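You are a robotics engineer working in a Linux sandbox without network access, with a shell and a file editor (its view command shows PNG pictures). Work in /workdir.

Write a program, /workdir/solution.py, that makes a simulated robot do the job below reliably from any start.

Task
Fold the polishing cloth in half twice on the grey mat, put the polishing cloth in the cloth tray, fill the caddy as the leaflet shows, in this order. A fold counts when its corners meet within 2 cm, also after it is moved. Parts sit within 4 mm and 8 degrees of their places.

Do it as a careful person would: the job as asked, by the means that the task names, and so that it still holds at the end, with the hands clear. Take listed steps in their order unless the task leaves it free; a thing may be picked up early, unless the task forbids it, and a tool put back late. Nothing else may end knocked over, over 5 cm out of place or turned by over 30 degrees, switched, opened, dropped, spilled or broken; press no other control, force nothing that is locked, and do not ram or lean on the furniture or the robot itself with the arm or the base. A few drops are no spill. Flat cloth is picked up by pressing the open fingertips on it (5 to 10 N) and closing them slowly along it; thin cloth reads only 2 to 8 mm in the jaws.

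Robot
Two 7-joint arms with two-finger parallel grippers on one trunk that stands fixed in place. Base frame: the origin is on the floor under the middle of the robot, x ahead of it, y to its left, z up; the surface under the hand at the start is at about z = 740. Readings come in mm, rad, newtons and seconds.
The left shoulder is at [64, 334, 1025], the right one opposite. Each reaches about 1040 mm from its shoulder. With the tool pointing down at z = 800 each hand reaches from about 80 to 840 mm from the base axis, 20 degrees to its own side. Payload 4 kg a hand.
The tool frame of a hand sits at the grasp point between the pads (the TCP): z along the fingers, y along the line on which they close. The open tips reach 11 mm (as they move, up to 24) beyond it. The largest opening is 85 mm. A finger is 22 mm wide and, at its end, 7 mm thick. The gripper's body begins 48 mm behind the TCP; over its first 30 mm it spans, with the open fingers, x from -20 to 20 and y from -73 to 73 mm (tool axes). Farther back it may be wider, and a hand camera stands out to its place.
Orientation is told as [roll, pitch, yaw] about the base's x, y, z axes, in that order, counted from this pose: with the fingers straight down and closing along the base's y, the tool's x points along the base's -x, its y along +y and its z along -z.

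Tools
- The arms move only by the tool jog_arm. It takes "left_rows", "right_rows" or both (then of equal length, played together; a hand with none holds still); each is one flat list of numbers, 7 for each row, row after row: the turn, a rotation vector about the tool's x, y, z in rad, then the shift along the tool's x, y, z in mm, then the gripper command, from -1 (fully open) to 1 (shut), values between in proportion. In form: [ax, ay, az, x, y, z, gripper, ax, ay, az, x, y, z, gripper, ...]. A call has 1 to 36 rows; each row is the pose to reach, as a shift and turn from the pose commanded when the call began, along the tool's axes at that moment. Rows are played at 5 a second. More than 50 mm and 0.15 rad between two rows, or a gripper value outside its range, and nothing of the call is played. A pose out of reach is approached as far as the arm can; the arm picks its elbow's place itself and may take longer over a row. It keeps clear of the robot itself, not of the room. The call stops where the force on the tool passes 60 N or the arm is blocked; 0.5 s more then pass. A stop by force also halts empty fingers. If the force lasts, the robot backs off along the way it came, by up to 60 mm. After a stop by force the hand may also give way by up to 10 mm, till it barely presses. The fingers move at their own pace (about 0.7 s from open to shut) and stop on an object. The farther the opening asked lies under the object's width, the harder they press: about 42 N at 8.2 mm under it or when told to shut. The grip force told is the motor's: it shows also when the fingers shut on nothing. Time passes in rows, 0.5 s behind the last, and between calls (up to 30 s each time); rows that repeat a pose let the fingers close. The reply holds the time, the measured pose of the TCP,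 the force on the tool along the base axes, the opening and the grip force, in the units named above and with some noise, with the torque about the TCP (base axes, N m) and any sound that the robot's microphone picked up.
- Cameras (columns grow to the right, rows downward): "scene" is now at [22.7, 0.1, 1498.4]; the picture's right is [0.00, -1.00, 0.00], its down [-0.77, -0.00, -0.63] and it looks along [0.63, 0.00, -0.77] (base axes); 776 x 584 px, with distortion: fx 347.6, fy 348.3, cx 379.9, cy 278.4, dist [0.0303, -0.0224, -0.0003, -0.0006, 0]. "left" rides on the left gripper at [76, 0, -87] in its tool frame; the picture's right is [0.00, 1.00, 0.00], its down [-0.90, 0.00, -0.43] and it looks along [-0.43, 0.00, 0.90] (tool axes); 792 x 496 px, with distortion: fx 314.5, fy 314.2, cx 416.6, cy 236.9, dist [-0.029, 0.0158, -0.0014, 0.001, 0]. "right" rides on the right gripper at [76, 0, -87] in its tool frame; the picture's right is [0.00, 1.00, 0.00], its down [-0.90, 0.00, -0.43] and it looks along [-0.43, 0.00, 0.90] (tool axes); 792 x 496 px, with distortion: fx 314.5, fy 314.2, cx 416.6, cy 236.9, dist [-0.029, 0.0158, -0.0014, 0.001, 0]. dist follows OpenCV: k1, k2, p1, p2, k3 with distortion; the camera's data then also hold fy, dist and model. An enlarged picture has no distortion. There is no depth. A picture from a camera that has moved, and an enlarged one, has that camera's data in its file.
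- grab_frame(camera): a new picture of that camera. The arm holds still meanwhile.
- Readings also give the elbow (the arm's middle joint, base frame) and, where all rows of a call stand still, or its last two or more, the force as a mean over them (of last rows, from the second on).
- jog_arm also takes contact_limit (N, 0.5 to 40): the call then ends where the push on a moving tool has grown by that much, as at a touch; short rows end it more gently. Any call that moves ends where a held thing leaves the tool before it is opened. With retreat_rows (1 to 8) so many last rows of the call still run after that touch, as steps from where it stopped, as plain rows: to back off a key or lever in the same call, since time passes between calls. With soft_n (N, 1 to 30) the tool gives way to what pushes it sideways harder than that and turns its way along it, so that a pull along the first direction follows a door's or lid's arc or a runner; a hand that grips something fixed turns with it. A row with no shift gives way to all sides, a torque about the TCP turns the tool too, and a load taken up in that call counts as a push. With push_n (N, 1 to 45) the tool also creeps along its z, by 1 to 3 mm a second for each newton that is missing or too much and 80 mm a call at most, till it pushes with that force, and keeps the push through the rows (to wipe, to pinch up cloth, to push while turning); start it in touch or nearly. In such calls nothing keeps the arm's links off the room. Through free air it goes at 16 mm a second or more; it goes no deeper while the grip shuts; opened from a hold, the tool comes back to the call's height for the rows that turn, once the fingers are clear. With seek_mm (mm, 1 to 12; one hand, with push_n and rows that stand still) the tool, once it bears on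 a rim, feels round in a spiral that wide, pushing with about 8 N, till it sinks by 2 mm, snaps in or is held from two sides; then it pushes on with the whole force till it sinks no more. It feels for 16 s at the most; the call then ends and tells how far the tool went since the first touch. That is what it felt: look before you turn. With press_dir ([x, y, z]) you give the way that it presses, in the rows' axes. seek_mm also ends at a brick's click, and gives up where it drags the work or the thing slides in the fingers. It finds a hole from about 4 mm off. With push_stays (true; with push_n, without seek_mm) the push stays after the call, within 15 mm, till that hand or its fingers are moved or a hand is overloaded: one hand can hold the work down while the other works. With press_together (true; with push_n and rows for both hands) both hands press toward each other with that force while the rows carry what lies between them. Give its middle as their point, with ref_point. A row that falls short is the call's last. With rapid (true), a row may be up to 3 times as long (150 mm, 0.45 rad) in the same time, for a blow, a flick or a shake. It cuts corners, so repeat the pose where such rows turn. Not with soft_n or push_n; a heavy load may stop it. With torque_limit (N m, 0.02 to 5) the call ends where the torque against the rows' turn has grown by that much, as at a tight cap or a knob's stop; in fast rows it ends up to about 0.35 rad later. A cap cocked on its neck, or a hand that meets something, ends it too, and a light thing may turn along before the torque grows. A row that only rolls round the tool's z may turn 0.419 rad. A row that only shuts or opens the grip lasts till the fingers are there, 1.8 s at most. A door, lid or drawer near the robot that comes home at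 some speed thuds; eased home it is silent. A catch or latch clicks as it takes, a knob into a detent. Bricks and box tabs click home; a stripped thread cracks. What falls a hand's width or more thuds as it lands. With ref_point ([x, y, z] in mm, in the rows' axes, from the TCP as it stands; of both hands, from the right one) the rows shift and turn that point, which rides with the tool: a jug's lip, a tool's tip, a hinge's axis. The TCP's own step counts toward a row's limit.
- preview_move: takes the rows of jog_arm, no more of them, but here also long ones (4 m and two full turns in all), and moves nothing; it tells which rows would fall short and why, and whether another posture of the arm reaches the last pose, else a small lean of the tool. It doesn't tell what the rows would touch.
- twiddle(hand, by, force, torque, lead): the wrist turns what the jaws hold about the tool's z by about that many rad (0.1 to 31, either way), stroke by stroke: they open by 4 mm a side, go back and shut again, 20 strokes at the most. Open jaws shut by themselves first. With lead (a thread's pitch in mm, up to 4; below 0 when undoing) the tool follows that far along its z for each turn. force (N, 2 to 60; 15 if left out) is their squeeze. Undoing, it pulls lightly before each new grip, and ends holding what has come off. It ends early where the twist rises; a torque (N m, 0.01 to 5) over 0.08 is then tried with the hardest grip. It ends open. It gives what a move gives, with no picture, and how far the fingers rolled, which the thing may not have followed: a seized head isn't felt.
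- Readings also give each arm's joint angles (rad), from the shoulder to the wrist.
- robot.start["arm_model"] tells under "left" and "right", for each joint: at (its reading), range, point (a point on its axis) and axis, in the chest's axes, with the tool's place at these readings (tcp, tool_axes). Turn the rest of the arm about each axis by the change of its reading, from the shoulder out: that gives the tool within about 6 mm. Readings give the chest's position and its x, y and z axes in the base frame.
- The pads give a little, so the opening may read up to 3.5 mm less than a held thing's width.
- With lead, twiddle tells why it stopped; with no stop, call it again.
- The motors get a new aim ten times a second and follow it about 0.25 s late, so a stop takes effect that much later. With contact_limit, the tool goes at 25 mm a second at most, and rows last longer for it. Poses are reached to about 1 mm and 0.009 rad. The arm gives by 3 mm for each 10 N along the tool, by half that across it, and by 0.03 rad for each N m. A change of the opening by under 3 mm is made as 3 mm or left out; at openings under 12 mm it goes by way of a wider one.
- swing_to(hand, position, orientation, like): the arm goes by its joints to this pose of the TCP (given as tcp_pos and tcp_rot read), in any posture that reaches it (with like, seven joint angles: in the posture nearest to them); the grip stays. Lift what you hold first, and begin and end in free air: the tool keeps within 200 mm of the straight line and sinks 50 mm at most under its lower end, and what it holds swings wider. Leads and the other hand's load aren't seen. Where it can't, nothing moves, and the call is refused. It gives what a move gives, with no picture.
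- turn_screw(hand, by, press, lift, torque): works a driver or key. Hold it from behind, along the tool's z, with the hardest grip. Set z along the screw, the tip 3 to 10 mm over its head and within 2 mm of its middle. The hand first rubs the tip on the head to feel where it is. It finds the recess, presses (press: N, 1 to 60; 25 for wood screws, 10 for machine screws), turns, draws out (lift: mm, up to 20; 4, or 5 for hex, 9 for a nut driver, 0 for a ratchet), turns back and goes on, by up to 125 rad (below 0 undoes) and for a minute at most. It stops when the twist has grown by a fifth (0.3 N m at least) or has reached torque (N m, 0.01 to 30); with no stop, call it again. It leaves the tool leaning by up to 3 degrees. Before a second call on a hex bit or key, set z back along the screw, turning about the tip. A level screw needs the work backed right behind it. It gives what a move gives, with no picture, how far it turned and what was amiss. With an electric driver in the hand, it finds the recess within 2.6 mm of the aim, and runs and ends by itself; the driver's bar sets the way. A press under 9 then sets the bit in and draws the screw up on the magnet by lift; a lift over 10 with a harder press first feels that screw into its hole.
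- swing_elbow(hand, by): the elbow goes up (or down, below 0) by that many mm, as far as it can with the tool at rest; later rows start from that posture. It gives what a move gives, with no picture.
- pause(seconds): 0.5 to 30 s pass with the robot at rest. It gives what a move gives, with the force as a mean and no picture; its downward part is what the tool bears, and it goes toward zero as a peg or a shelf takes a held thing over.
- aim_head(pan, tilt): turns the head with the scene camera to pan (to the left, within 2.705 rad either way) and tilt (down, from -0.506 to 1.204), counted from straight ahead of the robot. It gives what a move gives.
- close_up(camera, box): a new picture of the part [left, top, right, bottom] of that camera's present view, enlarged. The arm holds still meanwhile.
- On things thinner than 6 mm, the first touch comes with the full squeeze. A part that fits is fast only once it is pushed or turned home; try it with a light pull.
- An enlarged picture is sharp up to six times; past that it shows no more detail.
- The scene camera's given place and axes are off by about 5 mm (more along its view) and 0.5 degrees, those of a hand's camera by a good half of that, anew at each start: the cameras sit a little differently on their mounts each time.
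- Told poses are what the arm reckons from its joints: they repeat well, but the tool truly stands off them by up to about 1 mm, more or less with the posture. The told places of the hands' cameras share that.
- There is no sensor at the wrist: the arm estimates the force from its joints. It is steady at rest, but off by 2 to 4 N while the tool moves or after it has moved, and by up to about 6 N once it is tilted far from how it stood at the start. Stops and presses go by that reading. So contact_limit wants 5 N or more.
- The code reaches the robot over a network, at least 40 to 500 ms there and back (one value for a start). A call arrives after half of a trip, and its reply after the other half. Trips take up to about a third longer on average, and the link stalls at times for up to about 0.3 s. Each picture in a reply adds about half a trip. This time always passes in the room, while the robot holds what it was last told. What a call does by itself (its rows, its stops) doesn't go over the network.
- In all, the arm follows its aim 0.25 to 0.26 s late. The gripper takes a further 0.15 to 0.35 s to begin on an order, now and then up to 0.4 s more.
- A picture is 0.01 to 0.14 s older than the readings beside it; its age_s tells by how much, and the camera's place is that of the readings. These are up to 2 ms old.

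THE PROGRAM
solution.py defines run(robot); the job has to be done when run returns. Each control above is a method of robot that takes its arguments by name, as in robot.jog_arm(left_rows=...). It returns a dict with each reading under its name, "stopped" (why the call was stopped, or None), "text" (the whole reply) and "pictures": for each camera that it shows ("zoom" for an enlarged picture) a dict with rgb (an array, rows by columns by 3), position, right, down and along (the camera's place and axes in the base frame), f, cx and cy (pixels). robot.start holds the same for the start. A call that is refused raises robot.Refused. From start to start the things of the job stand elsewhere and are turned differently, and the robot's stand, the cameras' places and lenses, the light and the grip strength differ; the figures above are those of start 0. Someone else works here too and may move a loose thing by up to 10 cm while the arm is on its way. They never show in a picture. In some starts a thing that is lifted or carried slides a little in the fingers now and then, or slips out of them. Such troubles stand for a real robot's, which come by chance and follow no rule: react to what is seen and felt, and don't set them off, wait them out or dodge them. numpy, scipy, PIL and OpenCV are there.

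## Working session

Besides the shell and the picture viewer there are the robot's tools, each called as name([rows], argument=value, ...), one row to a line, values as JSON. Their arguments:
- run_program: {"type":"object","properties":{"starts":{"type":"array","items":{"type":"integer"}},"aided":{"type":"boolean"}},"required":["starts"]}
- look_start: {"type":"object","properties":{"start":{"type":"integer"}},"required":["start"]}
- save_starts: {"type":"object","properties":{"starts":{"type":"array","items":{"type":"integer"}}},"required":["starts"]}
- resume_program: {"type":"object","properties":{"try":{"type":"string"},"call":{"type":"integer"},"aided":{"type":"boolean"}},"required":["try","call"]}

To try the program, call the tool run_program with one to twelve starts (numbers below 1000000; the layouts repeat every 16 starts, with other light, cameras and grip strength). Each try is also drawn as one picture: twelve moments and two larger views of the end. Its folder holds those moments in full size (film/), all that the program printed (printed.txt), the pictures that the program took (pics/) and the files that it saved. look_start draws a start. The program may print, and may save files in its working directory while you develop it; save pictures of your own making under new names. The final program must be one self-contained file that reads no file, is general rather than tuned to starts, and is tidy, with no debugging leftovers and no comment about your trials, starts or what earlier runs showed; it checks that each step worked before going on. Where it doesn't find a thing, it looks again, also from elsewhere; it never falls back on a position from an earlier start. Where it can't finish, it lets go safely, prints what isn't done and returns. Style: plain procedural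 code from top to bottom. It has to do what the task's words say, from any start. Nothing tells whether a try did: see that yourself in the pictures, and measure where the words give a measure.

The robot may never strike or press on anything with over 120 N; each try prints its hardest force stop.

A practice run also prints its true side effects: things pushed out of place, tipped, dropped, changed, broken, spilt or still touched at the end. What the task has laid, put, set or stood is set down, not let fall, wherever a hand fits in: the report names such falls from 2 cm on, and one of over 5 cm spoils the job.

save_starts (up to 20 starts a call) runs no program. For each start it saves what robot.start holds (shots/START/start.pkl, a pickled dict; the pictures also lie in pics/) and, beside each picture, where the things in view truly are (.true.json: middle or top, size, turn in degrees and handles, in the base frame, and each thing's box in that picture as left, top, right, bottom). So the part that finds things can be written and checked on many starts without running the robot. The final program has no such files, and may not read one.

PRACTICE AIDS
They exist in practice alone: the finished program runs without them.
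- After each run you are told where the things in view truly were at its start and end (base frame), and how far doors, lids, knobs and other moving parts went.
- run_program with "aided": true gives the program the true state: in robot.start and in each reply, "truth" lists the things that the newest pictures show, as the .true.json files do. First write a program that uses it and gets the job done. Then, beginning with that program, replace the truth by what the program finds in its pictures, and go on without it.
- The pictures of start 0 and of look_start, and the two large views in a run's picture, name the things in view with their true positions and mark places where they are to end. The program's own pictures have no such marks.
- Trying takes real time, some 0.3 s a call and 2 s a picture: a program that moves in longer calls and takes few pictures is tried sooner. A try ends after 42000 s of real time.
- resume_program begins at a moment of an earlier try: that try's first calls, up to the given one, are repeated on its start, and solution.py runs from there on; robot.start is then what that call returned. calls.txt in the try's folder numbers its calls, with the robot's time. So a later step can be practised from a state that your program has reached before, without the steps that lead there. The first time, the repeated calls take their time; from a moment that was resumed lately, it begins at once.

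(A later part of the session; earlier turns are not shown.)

```bash
cd /workdir; cat src/c_camera.py src/d_things.py
```

```text
# ---------------------------------------------------------------- cameras

def view_of(picture):
    return {"place": np.array(picture["position"], float), "f": picture["f"], "rgb": picture["rgb"],
            "axes": np.array([picture["right"], picture["down"], picture["along"]], float),
            "centre": vec(picture["cx"], picture["cy"])}


def project(view, points):
    d = (points - view["place"]) @ view["axes"].T
    return view["centre"] + view["f"] * d[..., :2] / np.maximum(d[..., 2:], 10)


def unproject(view, pixels, z):
    """Where the rays through these pixels meet the level z."""
    d = (np.asarray(pixels, float) - view["centre"]) / view["f"]
    rays = d @ view["axes"][:2] + view["axes"][2]
    return view["place"] + rays * (z - view["place"][2]) / np.minimum(rays[..., 2:], -1e-3)


def sample(view, image, points):
    pixels = project(view, points).astype(np.float32)
    return cv2.remap(image, pixels[..., 0], pixels[..., 1], cv2.INTER_LINEAR, borderMode=cv2.BORDER_REPLICATE)


def grid(xs, ys, z):
    return np.stack(np.broadcast_arrays(xs[:, None], ys[None, :], z), axis=-1)


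def corrected(view, fix):
    """The view with its camera shifted and turned (in its own axes) to where it truly sits."""
    return dict(view, place=view["place"] + fix[:3] @ view["axes"],
                axes=Rotation.from_rotvec(fix[3:]).as_matrix() @ view["axes"])


def look(camera, centre, radius):
    """An enlarged picture of the ball round centre, with its colours balanced on what is grey."""
    whole = state["cameras"][camera]
    if camera != "scene":
        p, R = pose(camera)
        whole = dict(whole, place=p + R @ whole["place"], axes=whole["axes"] @ R.T)
    size = vec(*whole["rgb"].shape[1::-1])
    reach = radius * whole["f"] / max((centre - whole["place"]) @ whole["axes"][2], 1)
    half = size / 2 * np.clip(2 * reach / size[1], 1 / 6, 1)
    middle = np.clip(project(whole, centre), half, size - half)
    box = [int(v) for v in (*(middle - half), *(middle + half))]
    picture = state["robot"].close_up(camera=camera, box=box)["pictures"]["zoom"]
    return develop(corrected(view_of(picture), state["fix"][camera]))


def develop(view):
    rgb = cv2.GaussianBlur(view["rgb"].astype(np.float32) + 4, (0, 0), 0.8)
    few = rgb[::6, ::6].reshape(-1, 3)
    grey = few[(few.min(axis=1) > 0.72 * few.max(axis=1)) & (few.min(axis=1) > 70)]
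    rgb /= np.median(grey, axis=0) if len(grey) > 50 else 150
    hue, saturation, value = cv2.split(cv2.cvtColor(rgb, cv2.COLOR_RGB2HSV))
    return dict(view, hue=hue, saturation=saturation, value=value, tone=np.log(rgb.min(axis=2)))


def evidence(view, colour):
    """For each pixel, from -1 to 1, whether it has that colour; 0 where it is too dark to tell."""
    hue, spread, saturation = COLOURS[colour]
    near = (spread - np.abs((view["hue"] - hue + 180) % 360 - 180)) / 5
    sure = np.clip((view["value"] - 0.25) / 0.15, 0, 1)
    return np.clip(np.minimum(near, (view["saturation"] - saturation) / 0.1), -1, 1) * sure


def blobs(mask, bridge=1):
    """The pixels (column, row) of each patch of a mask, the largest first."""
    joined = cv2.dilate(mask.astype(np.uint8), np.ones((bridge, bridge), np.uint8))
    _, labels, stats, _ = cv2.connectedComponentsWithStats(joined)
    found = [np.argwhere((labels == k) & mask)[:, ::-1] for k in 1 + np.argsort(-stats[1:, 4])[:10]]
    return sorted((pixels for pixels in found if len(pixels) > 25), key=len, reverse=True)


def best_fit(score, guess, steps):
    """The numbers near guess that give the highest score, and that score."""
    guess, steps = np.array(guess, float), np.array(steps, float)
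    for size in (1.0, -0.3):
        start = np.vstack([np.zeros(len(guess)), size * np.eye(len(guess))])
        fit = minimize(lambda q: -score(guess + q * steps), start[0], method="Nelder-Mead",
                       options={"initial_simplex": start, "xatol": 0.02, "fatol": 1e9, "maxfev": 250})
        guess = guess + fit.x * steps
    return guess, -fit.fun


def contrast(view, image, points, outward, reach):
    """From -1 to 1, how much darker the picture is just outside these edge points than inside."""
    steps = (reach * 0.45 ** np.arange(4))[:, None, None] * outward
    drop = sample(view, image, points - steps) - sample(view, image, points + steps)
    return float(np.mean(np.tanh(drop / 0.25)))


def calibrate_hand_camera(hand):
    """Find where the camera truly sits from the edges of the open fingers against the mat."""
    p, R = pose(hand)
    state["fix"][hand] = np.zeros(6)
    view = look(hand, p + 4 * R[:, 2], 36)
    edges = [((x, side * OPEN / 2, 11), (0, 0, -1)) for side in (1, -1) for x in np.linspace(-6, 6, 12)]
    edges += [((-11, side * OPEN / 2, z), (1, 0, 0)) for side in (1, -1) for z in np.linspace(-12, 5, 12)]
    points, inward = np.swapaxes(edges, 0, 1) @ R.T
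    image, shifts = np.log(view["value"]), [np.zeros(3), 6 * Z, -6 * Z, 4 * Y, -4 * Y]
    for reach in (14, 3):
        def score(shift):
            return contrast(corrected(view, vec(*shift, 0, 0, 0)), image, p + points, inward, reach) - (norm(shift) / 60) ** 2
        shift, quality = max((best_fit(score, shift, [reach / 5] * 3) for shift in shifts), key=lambda fit: fit[1])
        shifts = [shift]
    note('handcal', hand, shift, quality) #dbg
    state["fix"][hand] = vec(*shift, 0, 0, 0)
    return quality > 0.4


# ---------------------------------------------------------------- finding the things

def axes_along(axis):
    """A rotation whose z lies along axis."""
    x = unit(np.cross(axis, Y if abs(axis[1]) < 0.8 else Z))
    return np.column_stack([x, np.cross(axis, x), axis])


def rings(profile):
    turn = np.linspace(0, 2 * np.pi, 20, endpoint=False)
    return np.vstack([np.column_stack([r * np.cos(turn), r * np.sin(turn), h + 0 * turn]) for h, r in profile])


def rounded(half_x, half_y, radius, z):
    turn = np.concatenate([np.linspace(k, k + 1, 4) for k in range(4)]) * np.pi / 2
    signs = np.repeat([(1, 1), (-1, 1), (-1, -1), (1, -1)], 4, axis=0)
    flat = signs * vec(half_x - radius, half_y - radius) + radius * np.column_stack([np.cos(turn), np.sin(turn)])
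    return np.column_stack([flat, np.full(16, z)])


def matcher(view, colour, pieces, pixels, margin, area=np.inf, floor=0.0):
    """A score from 0 to 1 for how well a model, put at a place and turned, covers a patch of its colour.

    The model is a row of convex pieces along its z, each coloured, black, white or of no sure shade.
    """
    low = np.maximum(pixels.min(axis=0) - margin, 0).astype(int)
    high = (pixels.max(axis=0) + margin).astype(int)
    window = np.s_[low[1]:high[1], low[0]:high[0]]
    own, value = evidence(view, colour)[window], view["value"][window]
    dark = np.clip((0.65 - value) / 0.15, -1, 1) * (own < 0.3)
    white = np.clip((value - 1.1) / 0.15, -1, 1) * (own < 0)
    shades = ("background", "colour", "black", "white", "unsure")
    gains = np.stack([0 * own, own, 0.4 * dark, 0.2 * white, 0.4 * np.maximum(own, 0)]).astype(np.float32)
    shrink = min(1.0, 200 / max(own.shape))
    gains = np.stack([cv2.resize(gain, None, fx=shrink, fy=shrink, interpolation=cv2.INTER_AREA) for gain in gains])
    total = np.clip(np.maximum(gains[1], 0).sum(), floor * shrink ** 2, area * shrink ** 2) + 1

    def score(place, R):
        canvas = np.zeros(gains.shape[1:], np.uint8)
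        facing = (view["place"] - place) @ R[:, 2] > 50
        for shade, points in pieces if facing else pieces[::-1]:
            outline = (project(view, place + points @ R.T) - low + 0.5) * shrink - 0.5
            hull = cv2.convexHull(np.clip(outline * 16, -3e4, 3e4).astype(np.int32))
            cv2.fillConvexPoly(canvas, hull, shades.index(shade), shift=4)
        return float(np.take_along_axis(gains, canvas[None], 0).sum() / total)
    return score


def part_matcher(view, name, pixels, scale, **limits):
    pieces = [(shade, rings(profile)) for shade, profile in PARTS[name]["shape"]]
    score = matcher(view, PARTS[name]["colour"], pieces, pixels, 45 * scale, **limits)
    return lambda foot, axis: score(foot, axes_along(axis))


def lying(name, x, y, angle):
    """The foot and axis of a part that lies on its side with its grip at x, y."""
    part = PARTS[name]
    axis = unit(heading(angle) + part["slope"] * Z)
    return vec(x, y, TABLE + part["width"] / 2) - part["middle"] * axis, axis


def on_mat(p, margin=0.0):
    """Whether a place is on the mat and not behind the leaflet."""
    eye, (left, right) = state["cameras"]["scene"]["place"], state["leaflet"]
    hidden = all(np.cross(unit(level(b - a)), p - a)[2] > -max(margin, 0) for a, b in ((left, right), (eye, right), (left, eye)))
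    return not hidden and p[0] > state["front"] + margin and state["wall"] + margin < p[1] < state["wall"] + MAT[1]


def over_caddy(p, margin):
    middle, angle = state["caddy"]
    return np.all(np.abs((level(p) - level(middle)) @ spin(Z, angle))[:2] < vec(*CADDY[:2]) / 2 + margin)


def find_part(view, name):
    """The part's foot and axis, standing or lying, or None if the view doesn't show it."""
    part, best = PARTS[name], (0.35, None)
    middle = unproject(view, np.array(view["rgb"].shape[1::-1]) / 2, TABLE + 40)
    bridge = int(30 * view["f"] / norm(middle - view["place"])) if part["label"] else 3
    for pixels in blobs(evidence(view, part["colour"]) > 0.3, bridge):
        centre = (pixels.min(axis=0) + pixels.max(axis=0)) / 2
        upright_at, flat_at = (unproject(view, centre, TABLE + z) for z in (part["middle"], part["width"] / 2))
        scale = view["f"] / ((upright_at - view["place"]) @ view["axes"][2])
        if not (on_mat(upright_at, -25) and 0.15 < len(pixels) / scale ** 2 / (part["width"] * 2 * part["middle"]) < 1.8):
            continue
        score = part_matcher(view, name, pixels, scale, area=1.1 * len(pixels))
        fits = []
        for z in (TABLE, TABLE + CADDY[2]) if over_caddy(upright_at, 35) else (TABLE,):
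            q, quality = best_fit(lambda q: score(level(q, z), Z), unproject(view, centre, z + part["middle"])[:2], (5, 5))
            if z == TABLE or over_caddy(q, 0):
                fits.append((quality + 0.03, (level(q, z), Z)))
        angle = max(np.arange(24) * np.pi / 12, key=lambda angle: score(*lying(name, *flat_at[:2], angle)))
        for flip in (0, np.pi):
            q, quality = best_fit(lambda q: score(*lying(name, *q)), (*flat_at[:2], angle + flip), (4, 4, 0.1))
            fits.append((quality, lying(name, *q)))
        note('part', name, upright_at, *[fit[0] for fit in fits]) #dbg
        best = max([best] + fits, key=lambda fit: fit[0])
    return best[1]


def search(view, points, outward, z, depths, angles):
    """The place, within these depths of the mat, and the turn at which a bright shape's edges show best."""
    xs, ys = state["front"] + np.arange(-100, 700, 4), state["wall"] + np.arange(-100, 1000, 4)
    cells = grid(xs, ys, z)
    slopes = np.gradient(cv2.GaussianBlur(sample(view, view["tone"], cells), (0, 0), 0.7))
    pixels = project(view, cells)
    shown = np.all((pixels > 0) & (pixels < view["rgb"].shape[1::-1]), axis=-1)
    spectra = rfft2(shown * np.array(slopes) / (np.hypot(*slopes) + 0.04))
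    allowed = (cells[..., 0] > state["front"] + depths[0]) & (cells[..., 0] < state["front"] + depths[1])
    guesses = []
    for angle in angles:
        turn, stencil = spin(Z, angle).T, np.zeros((2, len(xs), len(ys)), np.float32)
        rows, columns, _ = np.round(points @ turn / 4).astype(int).T
        stencil[:, rows, columns] = -(outward @ turn).T[:2]
        response = allowed * irfft2(np.sum(spectra * rfft2(stencil).conj(), axis=0), stencil.shape[1:])
        guesses.append((response.max(), cells.reshape(-1, 3)[response.argmax()], angle))
    return max(guesses, key=lambda guess: guess[0])[1:]


def caddy_edges():
    """Points on the edges of the caddy's top, and the ways off the top from them."""
    edges = [(vec(x, s * CADDY[1] / 2, 0), s * Y) for s in (1, -1) for x in np.linspace(-92, 92, 32)]
    edges += [(vec(s * CADDY[0] / 2, y, 0), s * X) for s in (1, -1) for y in np.linspace(-20, 20, 10)]
    for part in PARTS.values():
        centre, diameter = part["hole"]
        edges += [(centre * X + heading(a) * diameter / 2, -heading(a)) for a in np.arange(24) * np.pi / 12]
    return np.swapaxes(edges, 0, 1)


def fit_caddy(view, middle, angle):
    """Match the caddy's edges near a guess. Returns its place and how well they match."""
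    points, outward = caddy_edges()

    def score(q, reach):
        turn = spin(Z, q[2]).T
        return contrast(view, view["tone"], level(q, TABLE + CADDY[2]) + points @ turn, outward @ turn, reach)

    q = (*middle[:2], angle)
    for reach in (7, 2):
        q, quality = best_fit(lambda q: score(q, reach), q, (reach / 3, reach / 3, reach / 200))
    note('caddy', q, quality) #dbg
    return (level(q, TABLE + CADDY[2]), q[2]), quality


def find_caddy(view):
    """The middle of the caddy's top and the bearing of its largest hole, or None."""
    if "caddy" in state:
        place, quality = fit_caddy(view, *state["caddy"])
        if quality > 0.42:
            return place
    place, quality = fit_caddy(view, *search(view, *caddy_edges(), TABLE + CADDY[2], (0, 520), np.arange(90) * np.pi / 45))
    return place if quality > 0.25 and on_mat(place[0]) else None


def find_tray(view):
    """The middle of the blue tray on the mat and its turn, or None."""
    pieces = [("colour", np.vstack([rounded(TRAY[0] / 2, TRAY[0] / 2, 10, z) for z in (0, TRAY[1])]))]
    for pixels in blobs(evidence(view, "blue") > 0.3, 5)[:3]:
        (x, y), sides, _ = cv2.minAreaRect(unproject(view, pixels, TABLE + TRAY[1] / 2)[:, :2].astype(np.float32))
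        if all(0.85 < side / TRAY[0] < 1.25 for side in sides):
            score = matcher(view, "blue", pieces, pixels, 20)
            q, quality = best_fit(lambda q: score(vec(*q[:2], TABLE), spin(Z, q[2])), (x, y, 0), (4, 4, 0.03))
            note('tray', q, quality) #dbg
            return vec(*q[:2], TABLE), q[2]
    return None


def find_bounds(view, tray):
    """Note the table's front edge, the wall on the right and the foot of the leaflet."""
    def edge(places, saturation):
        return places[np.argmax(np.median(np.gradient(saturation, axis=0), axis=1))]

    xs = tray[0] - np.arange(TRAY[0] / 2 + 15, 350)
    state["front"] = front = edge(xs, sample(view, view["saturation"], grid(xs, tray[1] - np.arange(0, 600, 5), TABLE)))
    xs, ys = front + np.r_[10:80:4, 380:650:8], tray[1] + np.arange(0, 250)
    state["wall"] = edge(ys, sample(view, view["saturation"], grid(xs, ys, TABLE)).T) - MAT[1]
    foot = np.linspace(-0.5, 0.5, 90)[:, None] * LEAFLET * Y
    middle, angle = search(view, foot, np.tile(-X, (90, 1)), TABLE, (330, 620), np.arange(-0.4, 0.41, 0.015))
    state["leaflet"] = middle + spin(Z, angle) @ foot[-1], middle + spin(Z, angle) @ foot[0]
```

```bash
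cd /workdir; cat src/e_paths.py src/f_parts.py
```

```text
# ---------------------------------------------------------------- keeping clear

def hand_spheres(gap):
    """The hand and wrist as balls (x, y, z, radius) in the tool's frame; the fingertips come first."""
    reach, half = tip_length(gap), gap / 2
    pairs = [(5, half + 3.5, reach - 6, 6), (-5, half + 3.5, reach - 6, 6), (0, half + 5, reach - 22, 12),
             (0, half + 14, reach - 45, 16), (0, 31 + half / 2, -62, 21), (0, 14, -68, 20), (58, 28, -168, 30)]
    single = [(0, 0, -118, 40), (0, 0, -160, 46), (0, 0, -205, 46), (0, 0, -255, 48), (80, 0, -98, 30), (55, 0, -130, 26)]
    return np.array([(x, side * y, z, r) for x, y, z, r in pairs for side in (1, -1)] + single)


def part_spheres(name, foot, axis):
    heights, radii = np.array([ring for _, profile in PARTS[name]["shape"] for ring in profile]).T
    along = np.linspace(8, heights[-1] - 6, 9)
    return np.column_stack([foot + along[:, None] * axis, np.interp(along, heights, radii) + 1])


def caddy_spheres(middle, angle):
    points = np.array([(x, y, -14) for x in np.linspace(-88, 88, 11) for y in (-15, 0, 15)])
    return np.column_stack([middle + points @ spin(Z, angle).T, np.full(len(points), 16)])


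def hole(name):
    """The middle of the floor of the part's hole."""
    middle, angle = state["caddy"]
    return middle + PARTS[name]["hole"][0] * heading(angle) - HOLE_DEPTH * Z


def obstacles(*without):
    """The leaflet, the caddy and the parts as balls."""
    left, right = state["leaflet"]
    back = np.cross(unit(left - right), Z)
    spheres = [[(*(left + (right - left) * k + (17 + 0.5 * z) * back + z * Z), 18)
                for k in np.linspace(0.035, 0.965, 14) for z in range(15, 260, 30)]]
    if "caddy" not in without:
        spheres.append(caddy_spheres(*state["caddy"]))
    spheres += [part_spheres(name, *place) for name, place in state["parts"].items() if name not in without]
    spheres += [part_spheres(name, hole(name), Z) for name in state["seated"] if name not in without]
    return np.vstack(spheres)


def distance(spheres, others):
    return float(np.min(cdist(spheres[:, :3], others[:, :3]) - spheres[:, 3:] - others[:, 3]))


def clearance(hand, p, R, gap, others, load=None):
    """How far the arm and its load keep from the room; far below zero where it can't reach."""
    _, elbow, room = posture(hand, p, R)
    if room < 0.08:
        return -100 + 100 * room
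    own = hand_spheres(gap) if load is None else np.vstack([hand_spheres(gap), load])
    own[:, :3] = p + own[:, :3] @ R.T
    arm = np.column_stack([np.linspace(p - WRIST_TO_TCP * R[:, 2], elbow, 4), np.full(4, 58)])
    above = np.min(own[6:20, 2] - own[6:20, 3]) - TABLE
    own = np.vstack([own, arm])
    return min(distance(own, others), np.min(own[:, 1] - own[:, 3]) - state["wall"], above)


def open_air(hand, p, R, height):
    """A place for the hand, near p, that is high and well away from the wall and the leaflet."""
    wrist_side = max(WRIST_TO_TCP * R[1, 2] - 70, 0)
    spot = vec(min(p[0], state["front"] + 300), max(p[1], state["wall"] + 200 + wrist_side), height)
    shifts = sorted((vec(x, y, 0) for x in range(-400, 401, 25) for y in (0, 50, 100)), key=norm)
    return next((spot + shift for shift in shifts if posture(hand, spot + shift, R)[2] > 0.2), spot)


def go(hand, p, R, gap, others, load):
    """Go to a pose by the lowest way that is clear."""
    p0, R0 = state["aim"][hand]
    turn = turn_between(R0, R)

    def clear(way):
        poses = [(a + (b - a) * k, Rotation.from_rotvec(turn * (s + (t - s) * k)).as_matrix() @ R0)
                 for (a, s), (b, t) in zip([(p0, 0)] + way, way) for k in np.linspace(0, 1, 2 + int(norm(b - a) / 25))]
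        return min(clearance(hand, *at, gap, others, load) for at in poses)

    wanted = min(15, clearance(hand, p0, R0, gap, others, load), clearance(hand, p, R, gap, others, load)) - 2
    ways = [[(level(p0, max(p0[2], z)), 0), (level(p, max(p[2], z)), 1)] for z in (0, max(p0[2], p[2]), 900, 940, 980)]
    for z in (900, 990):
        first, last = open_air(hand, p0, R0, max(p0[2], z)), open_air(hand, p, R, max(p[2], z))
        ways += [[(last, 1)], [(first, 0), (last, 1)], [(level(p0, first[2]), 0), (first, 0), (last, 1), (level(p, last[2]), 1)]]
    best = (-np.inf, None)
    for way in ways:
        best = max(best, (clear(way + [(p, 1)]), way), key=lambda option: option[0])
        if best[0] > wanted:
            break
    note('go', p, best[0], wanted, [w[0] for w in best[1]]) #dbg
    need(best[0] > min(wanted, 0) - 5, f"there is no clear way for the {hand} hand")
    way = [(a, Rotation.from_rotvec(turn * s).as_matrix() @ R0, gap) for a, s in best[1] if min(norm(a - p0), norm(a - p)) > 1]
    need(move({hand: way + [(p, R, gap)]}, step=45 if load is None else 30, hold=1), f"the {hand} hand was stopped on its way")


def travel(hand, p, R, gap, carried=None):
    """Go to a pose round whatever is in the way; large turns are made high up, by the joints."""
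    others, load = obstacles(carried), state["load"] if carried else None
    p0, R0 = state["aim"][hand]
    angles, elbow, _ = posture(hand, p0, R0)
    strayed = norm(state["now"][hand + "_elbow"] - elbow) > 70
    wound = abs(posture(hand, p, R)[0][6] - joints(hand)[6]) > 2.2
    if strayed or wound or norm(turn_between(R0, R)) > 0.75:
        height = 1010 if carried else 970
        if p0[2] < height - 5 or p0[1] < state["wall"] + 160:
            go(hand, open_air(hand, p0, R0, height), R0, state["gap"][hand], others, load)
        try:
            swing(hand, open_air(hand, p, R, max(height, p[2])), R)
        except state["robot"].Refused:
            swing(hand, vec(430, SIDE[hand] * 250, 1030), upright(X))
            swing(hand, open_air(hand, p, R, max(height, p[2])), R)
    go(hand, p, R, gap, others, load)


def park(hand, carried=None):
    """Take the hand to where it hides nothing of the mat from the head."""
    p = vec(215, -320, 1000) if hand == "right" else vec(300, 420, 1000)
    if norm(state["aim"][hand][0] - p) > 10:
        travel(hand, p, upright(X), state["gap"][hand], carried)


# ---------------------------------------------------------------- the parts and the caddy

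def is_seated(view, name):
    """Whether the view shows the part upright in its hole."""
    shape = [(shade, [(max(h, HOLE_DEPTH), r) for h, r in profile]) for shade, profile in PARTS[name]["shape"]]
    foot = hole(name)
    pixels = project(view, part_spheres(name, foot, Z)[:, :3])
    if pixels.min() < 0 or np.any(pixels >= view["rgb"].shape[1::-1]):
        return False
    margin = 32 * view["f"] / norm(foot - view["place"])
    score = matcher(view, PARTS[name]["colour"], [(shade, rings(profile)) for shade, profile in shape], pixels, margin)
    shift, quality = best_fit(lambda q: score(foot + level(q), np.eye(3)), (0, 0), (2, 2))
    note('seated', name, shift, quality) #dbg
    return quality > 0.5 and norm(shift) < 7


def survey():
    """Find the caddy and the parts with the head, and from above where that fails."""
    for hand in HANDS:
        park(hand)
    missing = ["caddy", *PARTS]
    for spot in ("head", "caddy", (100, 200), (330, 200), (200, 480)):
        if spot == "head":
            view = look("scene", vec(state["front"] + 210, state["wall"] + 370, TABLE), 310)
        elif spot != "caddy" or "caddy" in state:
            p = state["caddy"][0] - 30 * X if spot == "caddy" else vec(state["front"], state["wall"]) + spot
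            p = vec(min(p[0], 640), max(p[1], state["wall"] + 150), 1020)
            travel("right", p, upright(X), state["gap"]["right"])
            view = look("right", level(p, TABLE), 300)
        if "caddy" in missing and (place := find_caddy(view)):
            state["caddy"] = place
            missing.remove("caddy")
        for name in [] if "caddy" in missing else list(missing):
            if is_seated(view, name):
                state["seated"].add(name)
                state["parts"].pop(name, None)
                missing.remove(name)
            elif (place := find_part(view, name)) and (name not in state["seated"] or norm(level(place[0] - hole(name))) > 15):
                state["seated"].discard(name)
                state["parts"][name] = place
                missing.remove(name)
        if not missing:
            break
    note('survey', missing, *state.get('caddy', ()), sorted(n[:3] for n in state['seated']), *[x for p in state['parts'].values() for x in p]) #dbg
    need("caddy" not in missing, "the caddy is not to be seen")
    for name in missing:
        state["parts"].pop(name, None)


def grip_poses(name, foot, axis, lean, flip, depth=0.0):
    """Poses that hold the part with the tool leaning off its axis; the jaws close level."""
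    if axis[2] > 0.9:
        sides = [heading(angle) for angle in np.arange(24) * np.pi / 12]
    else:
        sides = [unit(np.cross(axis, np.cross(axis, Z)))]
    point = foot + PARTS[name]["grip"] * axis
    for side in sides:
        z = np.sin(lean) * side - np.cos(lean) * axis
        x = flip * (np.cos(lean) * side + np.sin(lean) * axis)
        yield point - depth * z, np.column_stack([x, np.cross(z, x), z])


def best_pose(poses, gap, others, near, rise):
    """The pose with most room round it and above it, and its merit."""
    def merit(p, R):
        room = min(clearance("right", p, R, gap, others), 18)
        if room > -20:
            room = min(room, clearance("right", p + rise * Z, R, gap, others))
        return room + 10 * min(posture("right", p, R)[2], 0.45) - 1.5 * norm(turn_between(near, R))
    return max(((merit(p, R), p, R) for p, R in poses), key=lambda option: option[0])


def plan_grip(name, goal_axis, goal_foot):
    """The best way to take the part and bring it to its goal: merit, lean, flip, depth and the pose to take it."""
    part, (foot, axis) = PARTS[name], state["parts"][name]
    others, gap = obstacles(name), part["width"] + 20
    tall = part["shape"][-1][1][-1][0] - part["grip"] > 45
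    if axis[2] > 0.9:
        leans = (0.55, 0.75) if tall else (0, 0.3, 0.55, 0.75)
    else:
        leans = (0.8, 1.0, 1.2) if goal_axis[2] > 0.9 else (np.pi / 2, 1.25, 1.9)
    plans = []
    for lean, flip in [(lean, flip) for lean in leans for flip in ((1, -1) if lean else (1,))]:
        if axis[2] > 0.9:
            depths = (0, 12) if lean and foot[1] < state["wall"] + 40 else (0,)
        else:
            p, R = next(grip_poses(name, foot, axis, lean, flip))
            lowest = p[2] + tip_length(part["width"]) * R[2, 2] - 9 * abs(R[2, 0])
            depths = (max(TABLE + 2 - lowest, 0) / -R[2, 2],)
        for depth in depths:
            taking, p, R = best_pose(grip_poses(name, foot, axis, lean, flip, depth), gap, others, upright(X), 100)
            placing = best_pose(grip_poses(name, goal_foot, goal_axis, lean, flip, depth), gap - 6, others, R, 70)[0]
            merit = min(taking, placing) + 0.2 * max(taking, placing) - 5 * lean + flip - 6 * state["tried"].count((name, lean, flip))
            plans.append((merit, lean, flip, depth, p, R))
    return max(plans, key=lambda plan: plan[0])


def holds(name):
    return width("right") > PARTS[name]["squeeze"] + 2


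def take(name, goal_axis, goal_foot):
    """Pick a part up, after a close look at it. Returns the lean, flip and depth of the grip."""
    part = PARTS[name]
    gap = part["width"] + 20
    for _ in range(4):
        merit, lean, flip, depth, p, R = plan_grip(name, goal_axis, goal_foot)
        note('plan', name, merit, lean, flip, depth, p, R[:, 2], R[:, 0]) #dbg
        need(merit > -8, f"the {name} can't be reached")
        travel("right", p + 100 * Z, R, gap)
        old_foot, old_axis = state["parts"][name]
        old_point = old_foot + part["grip"] * old_axis
        places = (find_part(look(camera, old_foot + 55 * old_axis, 95), name) for camera in ("right", "scene"))
        place = next(filter(None, places), None)
        state["tried"] += [(name, lean, flip)] * (place is None)
        need(place is not None, f"the {name} is not where it was")
        foot, axis = state["parts"][name] = place
        point = foot + part["grip"] * axis
        if norm(point - old_point) < 14 and axis @ old_axis > 0.98:
            break
    else:
        raise Failed(f"the {name} won't stay put")
    R = spin(Z, 0 if axis[2] > 0.9 else bearing(axis) - bearing(old_axis)) @ R
    p = point - depth * R[:, 2]
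    state["tried"].append((name, lean, flip))
    need(move({"right": [(p + 95 * Z, R)]}, hold=1), "the hand was stopped")
    state["aim"]["right"] = pose("right")
    need(move({"right": (p,)}, hold=1, contact_limit=9), f"the hand met something on its way to the {name}")
    move({"right": (None, None, part["squeeze"])}, hold=5)
    note('took', name, foot, axis, width('right'), state['now']['right_finger_force']) #dbg
    need(holds(name), f"the jaws missed the {name}")
    state["tried"].pop()
    p, R = pose("right")
    state["held"] = name, R.T @ (foot - p) + Y * (R[:, 1] @ (p - point)), unit(R.T @ axis * vec(1, 0, 1))
    state["load"] = part_spheres(*state["held"])
    del state["parts"][name]
    need(move({"right": (p + 22 * Z,)}, step=15), f"the {name} slipped")
    return lean, flip, depth


def check_grip(views):
    """See whether the held part has slid in the jaws."""
    name, foot, axis = state["held"]
    p, R = pose("right")
    grip, across = PARTS[name]["grip"], np.cross(Y, axis)
    scores = []
    for view in views:
        pixels = project(view, part_spheres(name, p + R @ foot, R @ axis)[:, :3])
        pixels = np.clip(pixels, 0, np.array(view["rgb"].shape[1::-1]) - 1)
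        area = 0.4 * PARTS[name]["width"] * grip * (view["f"] / norm(p - view["place"])) ** 2
        scores.append(part_matcher(view, name, pixels, 0.9 * view["f"] / norm(p - view["place"]), floor=area))

    def shifted(q):
        turned = spin(Y, q[2]) @ axis
        return foot + grip * (axis - turned) + q[0] * across + q[1] * axis, turned

    def likely(q):
        new_foot, new_axis = shifted(q)
        return sum(score(p + R @ new_foot, R @ new_axis) for score in scores) - 0.02 * np.sum(np.log1p((q / vec(2, 4, 0.05)) ** 2))

    q, quality = max((best_fit(likely, np.zeros(3), size * vec(1, 1, 0.02)) for size in (4, -8)), key=lambda fit: fit[1])
    note('grip', name, q[:2], np.degrees(q[2]), quality, likely(np.zeros(3))) #dbg
    if quality > max(likely(np.zeros(3)) + 0.28, 0.5):
        state["held"] = name, *shifted(q)
        state["load"] = part_spheres(*state["held"])


def holding_pose(R, goal_foot):
    """The pose near R that has the held part upright with its foot at the goal."""
    _, foot, axis = state["held"]
    tipped = np.cross(R @ axis, Z)
    R = spin(tipped, np.arcsin(norm(tipped))) @ R
    return goal_foot - R @ foot, R


def let_go():
    """Open the jaws and draw the hand up."""
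    name, state["held"] = state["held"][0], None
    move({"right": (None, None, min(width("right") + 15, OPEN))}, hold=3)
    p, R = state["aim"]["right"]
    rise = next(z for z in (100, 85, 70, 55, 0) if z == 0 or posture("right", p + z * Z, R)[2] > 0.05)
    need(move({"right": (p + rise * Z,)}, step=20, hold=1), f"the hand was stopped as it left the {name}")


def bring_over_hole(name, grip):
    """Carry the held part over its hole, and make sure that the caddy is still there. Returns the tool's rotation."""
    def unmoved(place):
        return norm(place[0] - state["caddy"][0]) + 80 * abs(wrap(place[1] - state["caddy"][1])) < 4

    sure = False
    for _ in range(4):
        poses = grip_poses(name, hole(name), Z, *grip)
        R = best_pose(poses, PARTS[name]["width"] + 14, obstacles(), state["aim"]["right"][1], 70)[2]
        travel("right", *holding_pose(R, hole(name) + (HOLE_DEPTH + 20) * Z), state["gap"]["right"], name)
        views = [look(camera, hole(name) + 50 * Z, reach) for camera, reach in (("scene", 170), ("right", 110))]
        check_grip(views)
        fits = (fit_caddy(view, *state["caddy"]) for view in views)
        if sure or any(quality > 0.22 and unmoved(place) for place, quality in fits):
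            return R
        park("right", name)
        place = find_caddy(look("scene", state["caddy"][0], 260))
        need(place is not None, "the caddy is not to be seen")
        sure, state["caddy"] = unmoved(place), place
    raise Failed("the caddy won't stay put")


def insert(name, grip):
    """Feel for the hole with light touches, the likeliest places first, and push the held part home."""
    home, R = holding_pose(bring_over_hole(name, grip), hole(name))
    steps = np.arange(-8, 8.1, 0.2)
    spots = grid(steps, steps, 0).reshape(-1, 3)
    odds = (4 + np.sum(spots ** 2, axis=1) / 2.5 + (spots @ R[:, 1]) ** 2 / 2) ** -2.0
    rim = home[2] + HOLE_DEPTH
    hover = rim + 8
    for _ in range(45):
        spot = spots[odds.argmax()]
        need(move({"right": (level(home + spot, hover), R)}, step=6, hold=1) and holds(name), f"the {name} slipped")
        state["aim"]["right"] = pose("right")
        move({"right": [(level(home + spot, hover), R), (home + spot - 7 * Z,)]}, step=2, contact_limit=6)
        p = pose("right")[0]
        note('down', name, spot, p - home, width('right')) #dbg
        if home[2] + 3 < p[2] < rim - 5:
            move({"right": (None,)}, hold=5, push_n=14, press_dir=[float(v) for v in -R[2]])
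        if pose("right")[0][2] < rim - 14:
            let_go()
            state["seated"].add(name)
            return
        hover = max(p[2], rim - 2) + 4
        for tried, share in ((level(p - home), 0.9), (spot, 0.3)):
            odds *= 1 - share * np.exp(-(np.linalg.norm(spots - tried, axis=1) / 1.1) ** 4)
    raise Failed(f"the {name} won't go into its hole")


def free_spots(name, allowed):
    """Places on the mat where the part could be set down with room round it, the nearest first."""
    others = obstacles(name)
    here = state["parts"][name][0] if name in state["parts"] else pose("right")[0]
    spots = grid(state["front"] + np.arange(45, 460, 20), state["wall"] + np.arange(55, 640, 20), TABLE).reshape(-1, 3)
    spots = [p for p in spots if on_mat(p, 40) and allowed(p)]
    room = [distance(np.array([[*p + z * Z, PARTS[name]["width"] / 2] for z in (14, 60)]), others) for p in spots]
    costs = [norm(level(p - here)) + 6 * max(60 - r, 0) + max(norm(level(p - SHOULDER["right"])) - 620, 0) * 3
             + 3 * max(state["wall"] + 110 - p[1], 0) for p, r in zip(spots, room)]
    return [spots[k] for k in np.argsort(costs) if room[k] > 15]


def set_down(name, p, R):
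    """Lower the held thing onto the mat at this pose and leave it."""
    travel("right", p + 22 * Z, R, state["gap"]["right"], name)
    move({"right": (p - 12 * Z,)}, step=5, contact_limit=5)
    need(pose("right")[0][2] < p[2] + 17, f"the {name} met something as it was lowered")
    move({"right": (pose("right")[0],)})
    let_go()


def shift_part(name, goals):
    """Move a part to the first of these places (foot, axis) that the hand can manage."""
    foot, axis = next((goal for goal in goals if plan_grip(name, goal[1], goal[0])[0] > 5), (None, None))
    need(foot is not None, f"there is no place to put the {name}")
    lean, flip, depth = take(name, axis, foot)
    poses = grip_poses(name, foot, axis, lean, flip, depth)
    set_down(name, *best_pose(poses, PARTS[name]["width"] + 14, obstacles(), state["aim"]["right"][1], 70)[1:])
    state["parts"][name] = foot, axis


def fill_hole(name):
    """Put a part into its hole. One that lies badly for that is first turned in the open."""
    survey()
    if name in state["seated"]:
        return
    need(name in state["parts"], f"the {name} is not to be seen")
    if state["parts"][name][1][2] < 0.9 and plan_grip(name, Z, hole(name))[0] < 8:
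        others = obstacles(name)
        spots = free_spots(name, lambda p: p[1] > state["wall"] + 300 and p[0] > state["front"] + 110)
        goals = [lying(name, *p[:2], np.pi * 0.85) for p in spots]
        shift_part(name, [goal for goal in goals if distance(part_spheres(name, *goal), others) > 60][:4])
    insert(name, take(name, Z, hole(name)))


def shift_caddy(shifts):
    """Carry the empty caddy by the first of these shifts whose way is clear. Returns whether there was one."""
    (middle, angle), others = state["caddy"], obstacles("caddy")
    for shift in shifts:
        way = np.vstack([caddy_spheres(middle + k * shift, angle) for k in (0.5, 1)])
        if distance(way, others) > 4 and way[:, 1].min() > state["wall"] + 25:
            break
    else:
        return False
    poses = [tips_at(middle + along * heading(angle) - 20 * Z, pointed(upright(end * heading(angle)), heading(angle), lean), CADDY[1])[:2]
             for along in (-10, 15, -35) for end in (1, -1) for lean in (0, 0.3, -0.3)]
    p, R = max(poses, key=lambda at: sum(best_pose([(at[0] + way, at[1])], OPEN, others, upright(X), 100)[0] for way in (0, shift)))
    travel("right", p + 110 * Z, R, OPEN)
    place = find_caddy(look("right", middle, 130))
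    if place is None or norm(place[0] - middle) > 4:
        return True
    need(move({"right": (p,)}, hold=1, contact_limit=9), "the hand met something on its way to the caddy")
    move({"right": (None, None, CADDY[1] - 8)}, hold=5)
    need(width("right") > CADDY[1] - 5, "the jaws missed the caddy")
    carried = move({"right": [(p + 4 * Z,), (p + shift + 4 * Z,), (p + shift,)]}, step=8, hold=1, contact_limit=15)
    move({"right": (level(pose("right")[0], p[2]),)}, step=4)
    shift = level(pose("right")[0] - p)
    state["caddy"], state["caddy shift"] = (middle + shift, place[1]), state["caddy shift"] + shift
    move({"right": (None, None, OPEN)}, hold=3)
    need(move({"right": (pose("right")[0] + 90 * Z,)}, step=20) and carried, "the caddy met something on its way")
    return True
```

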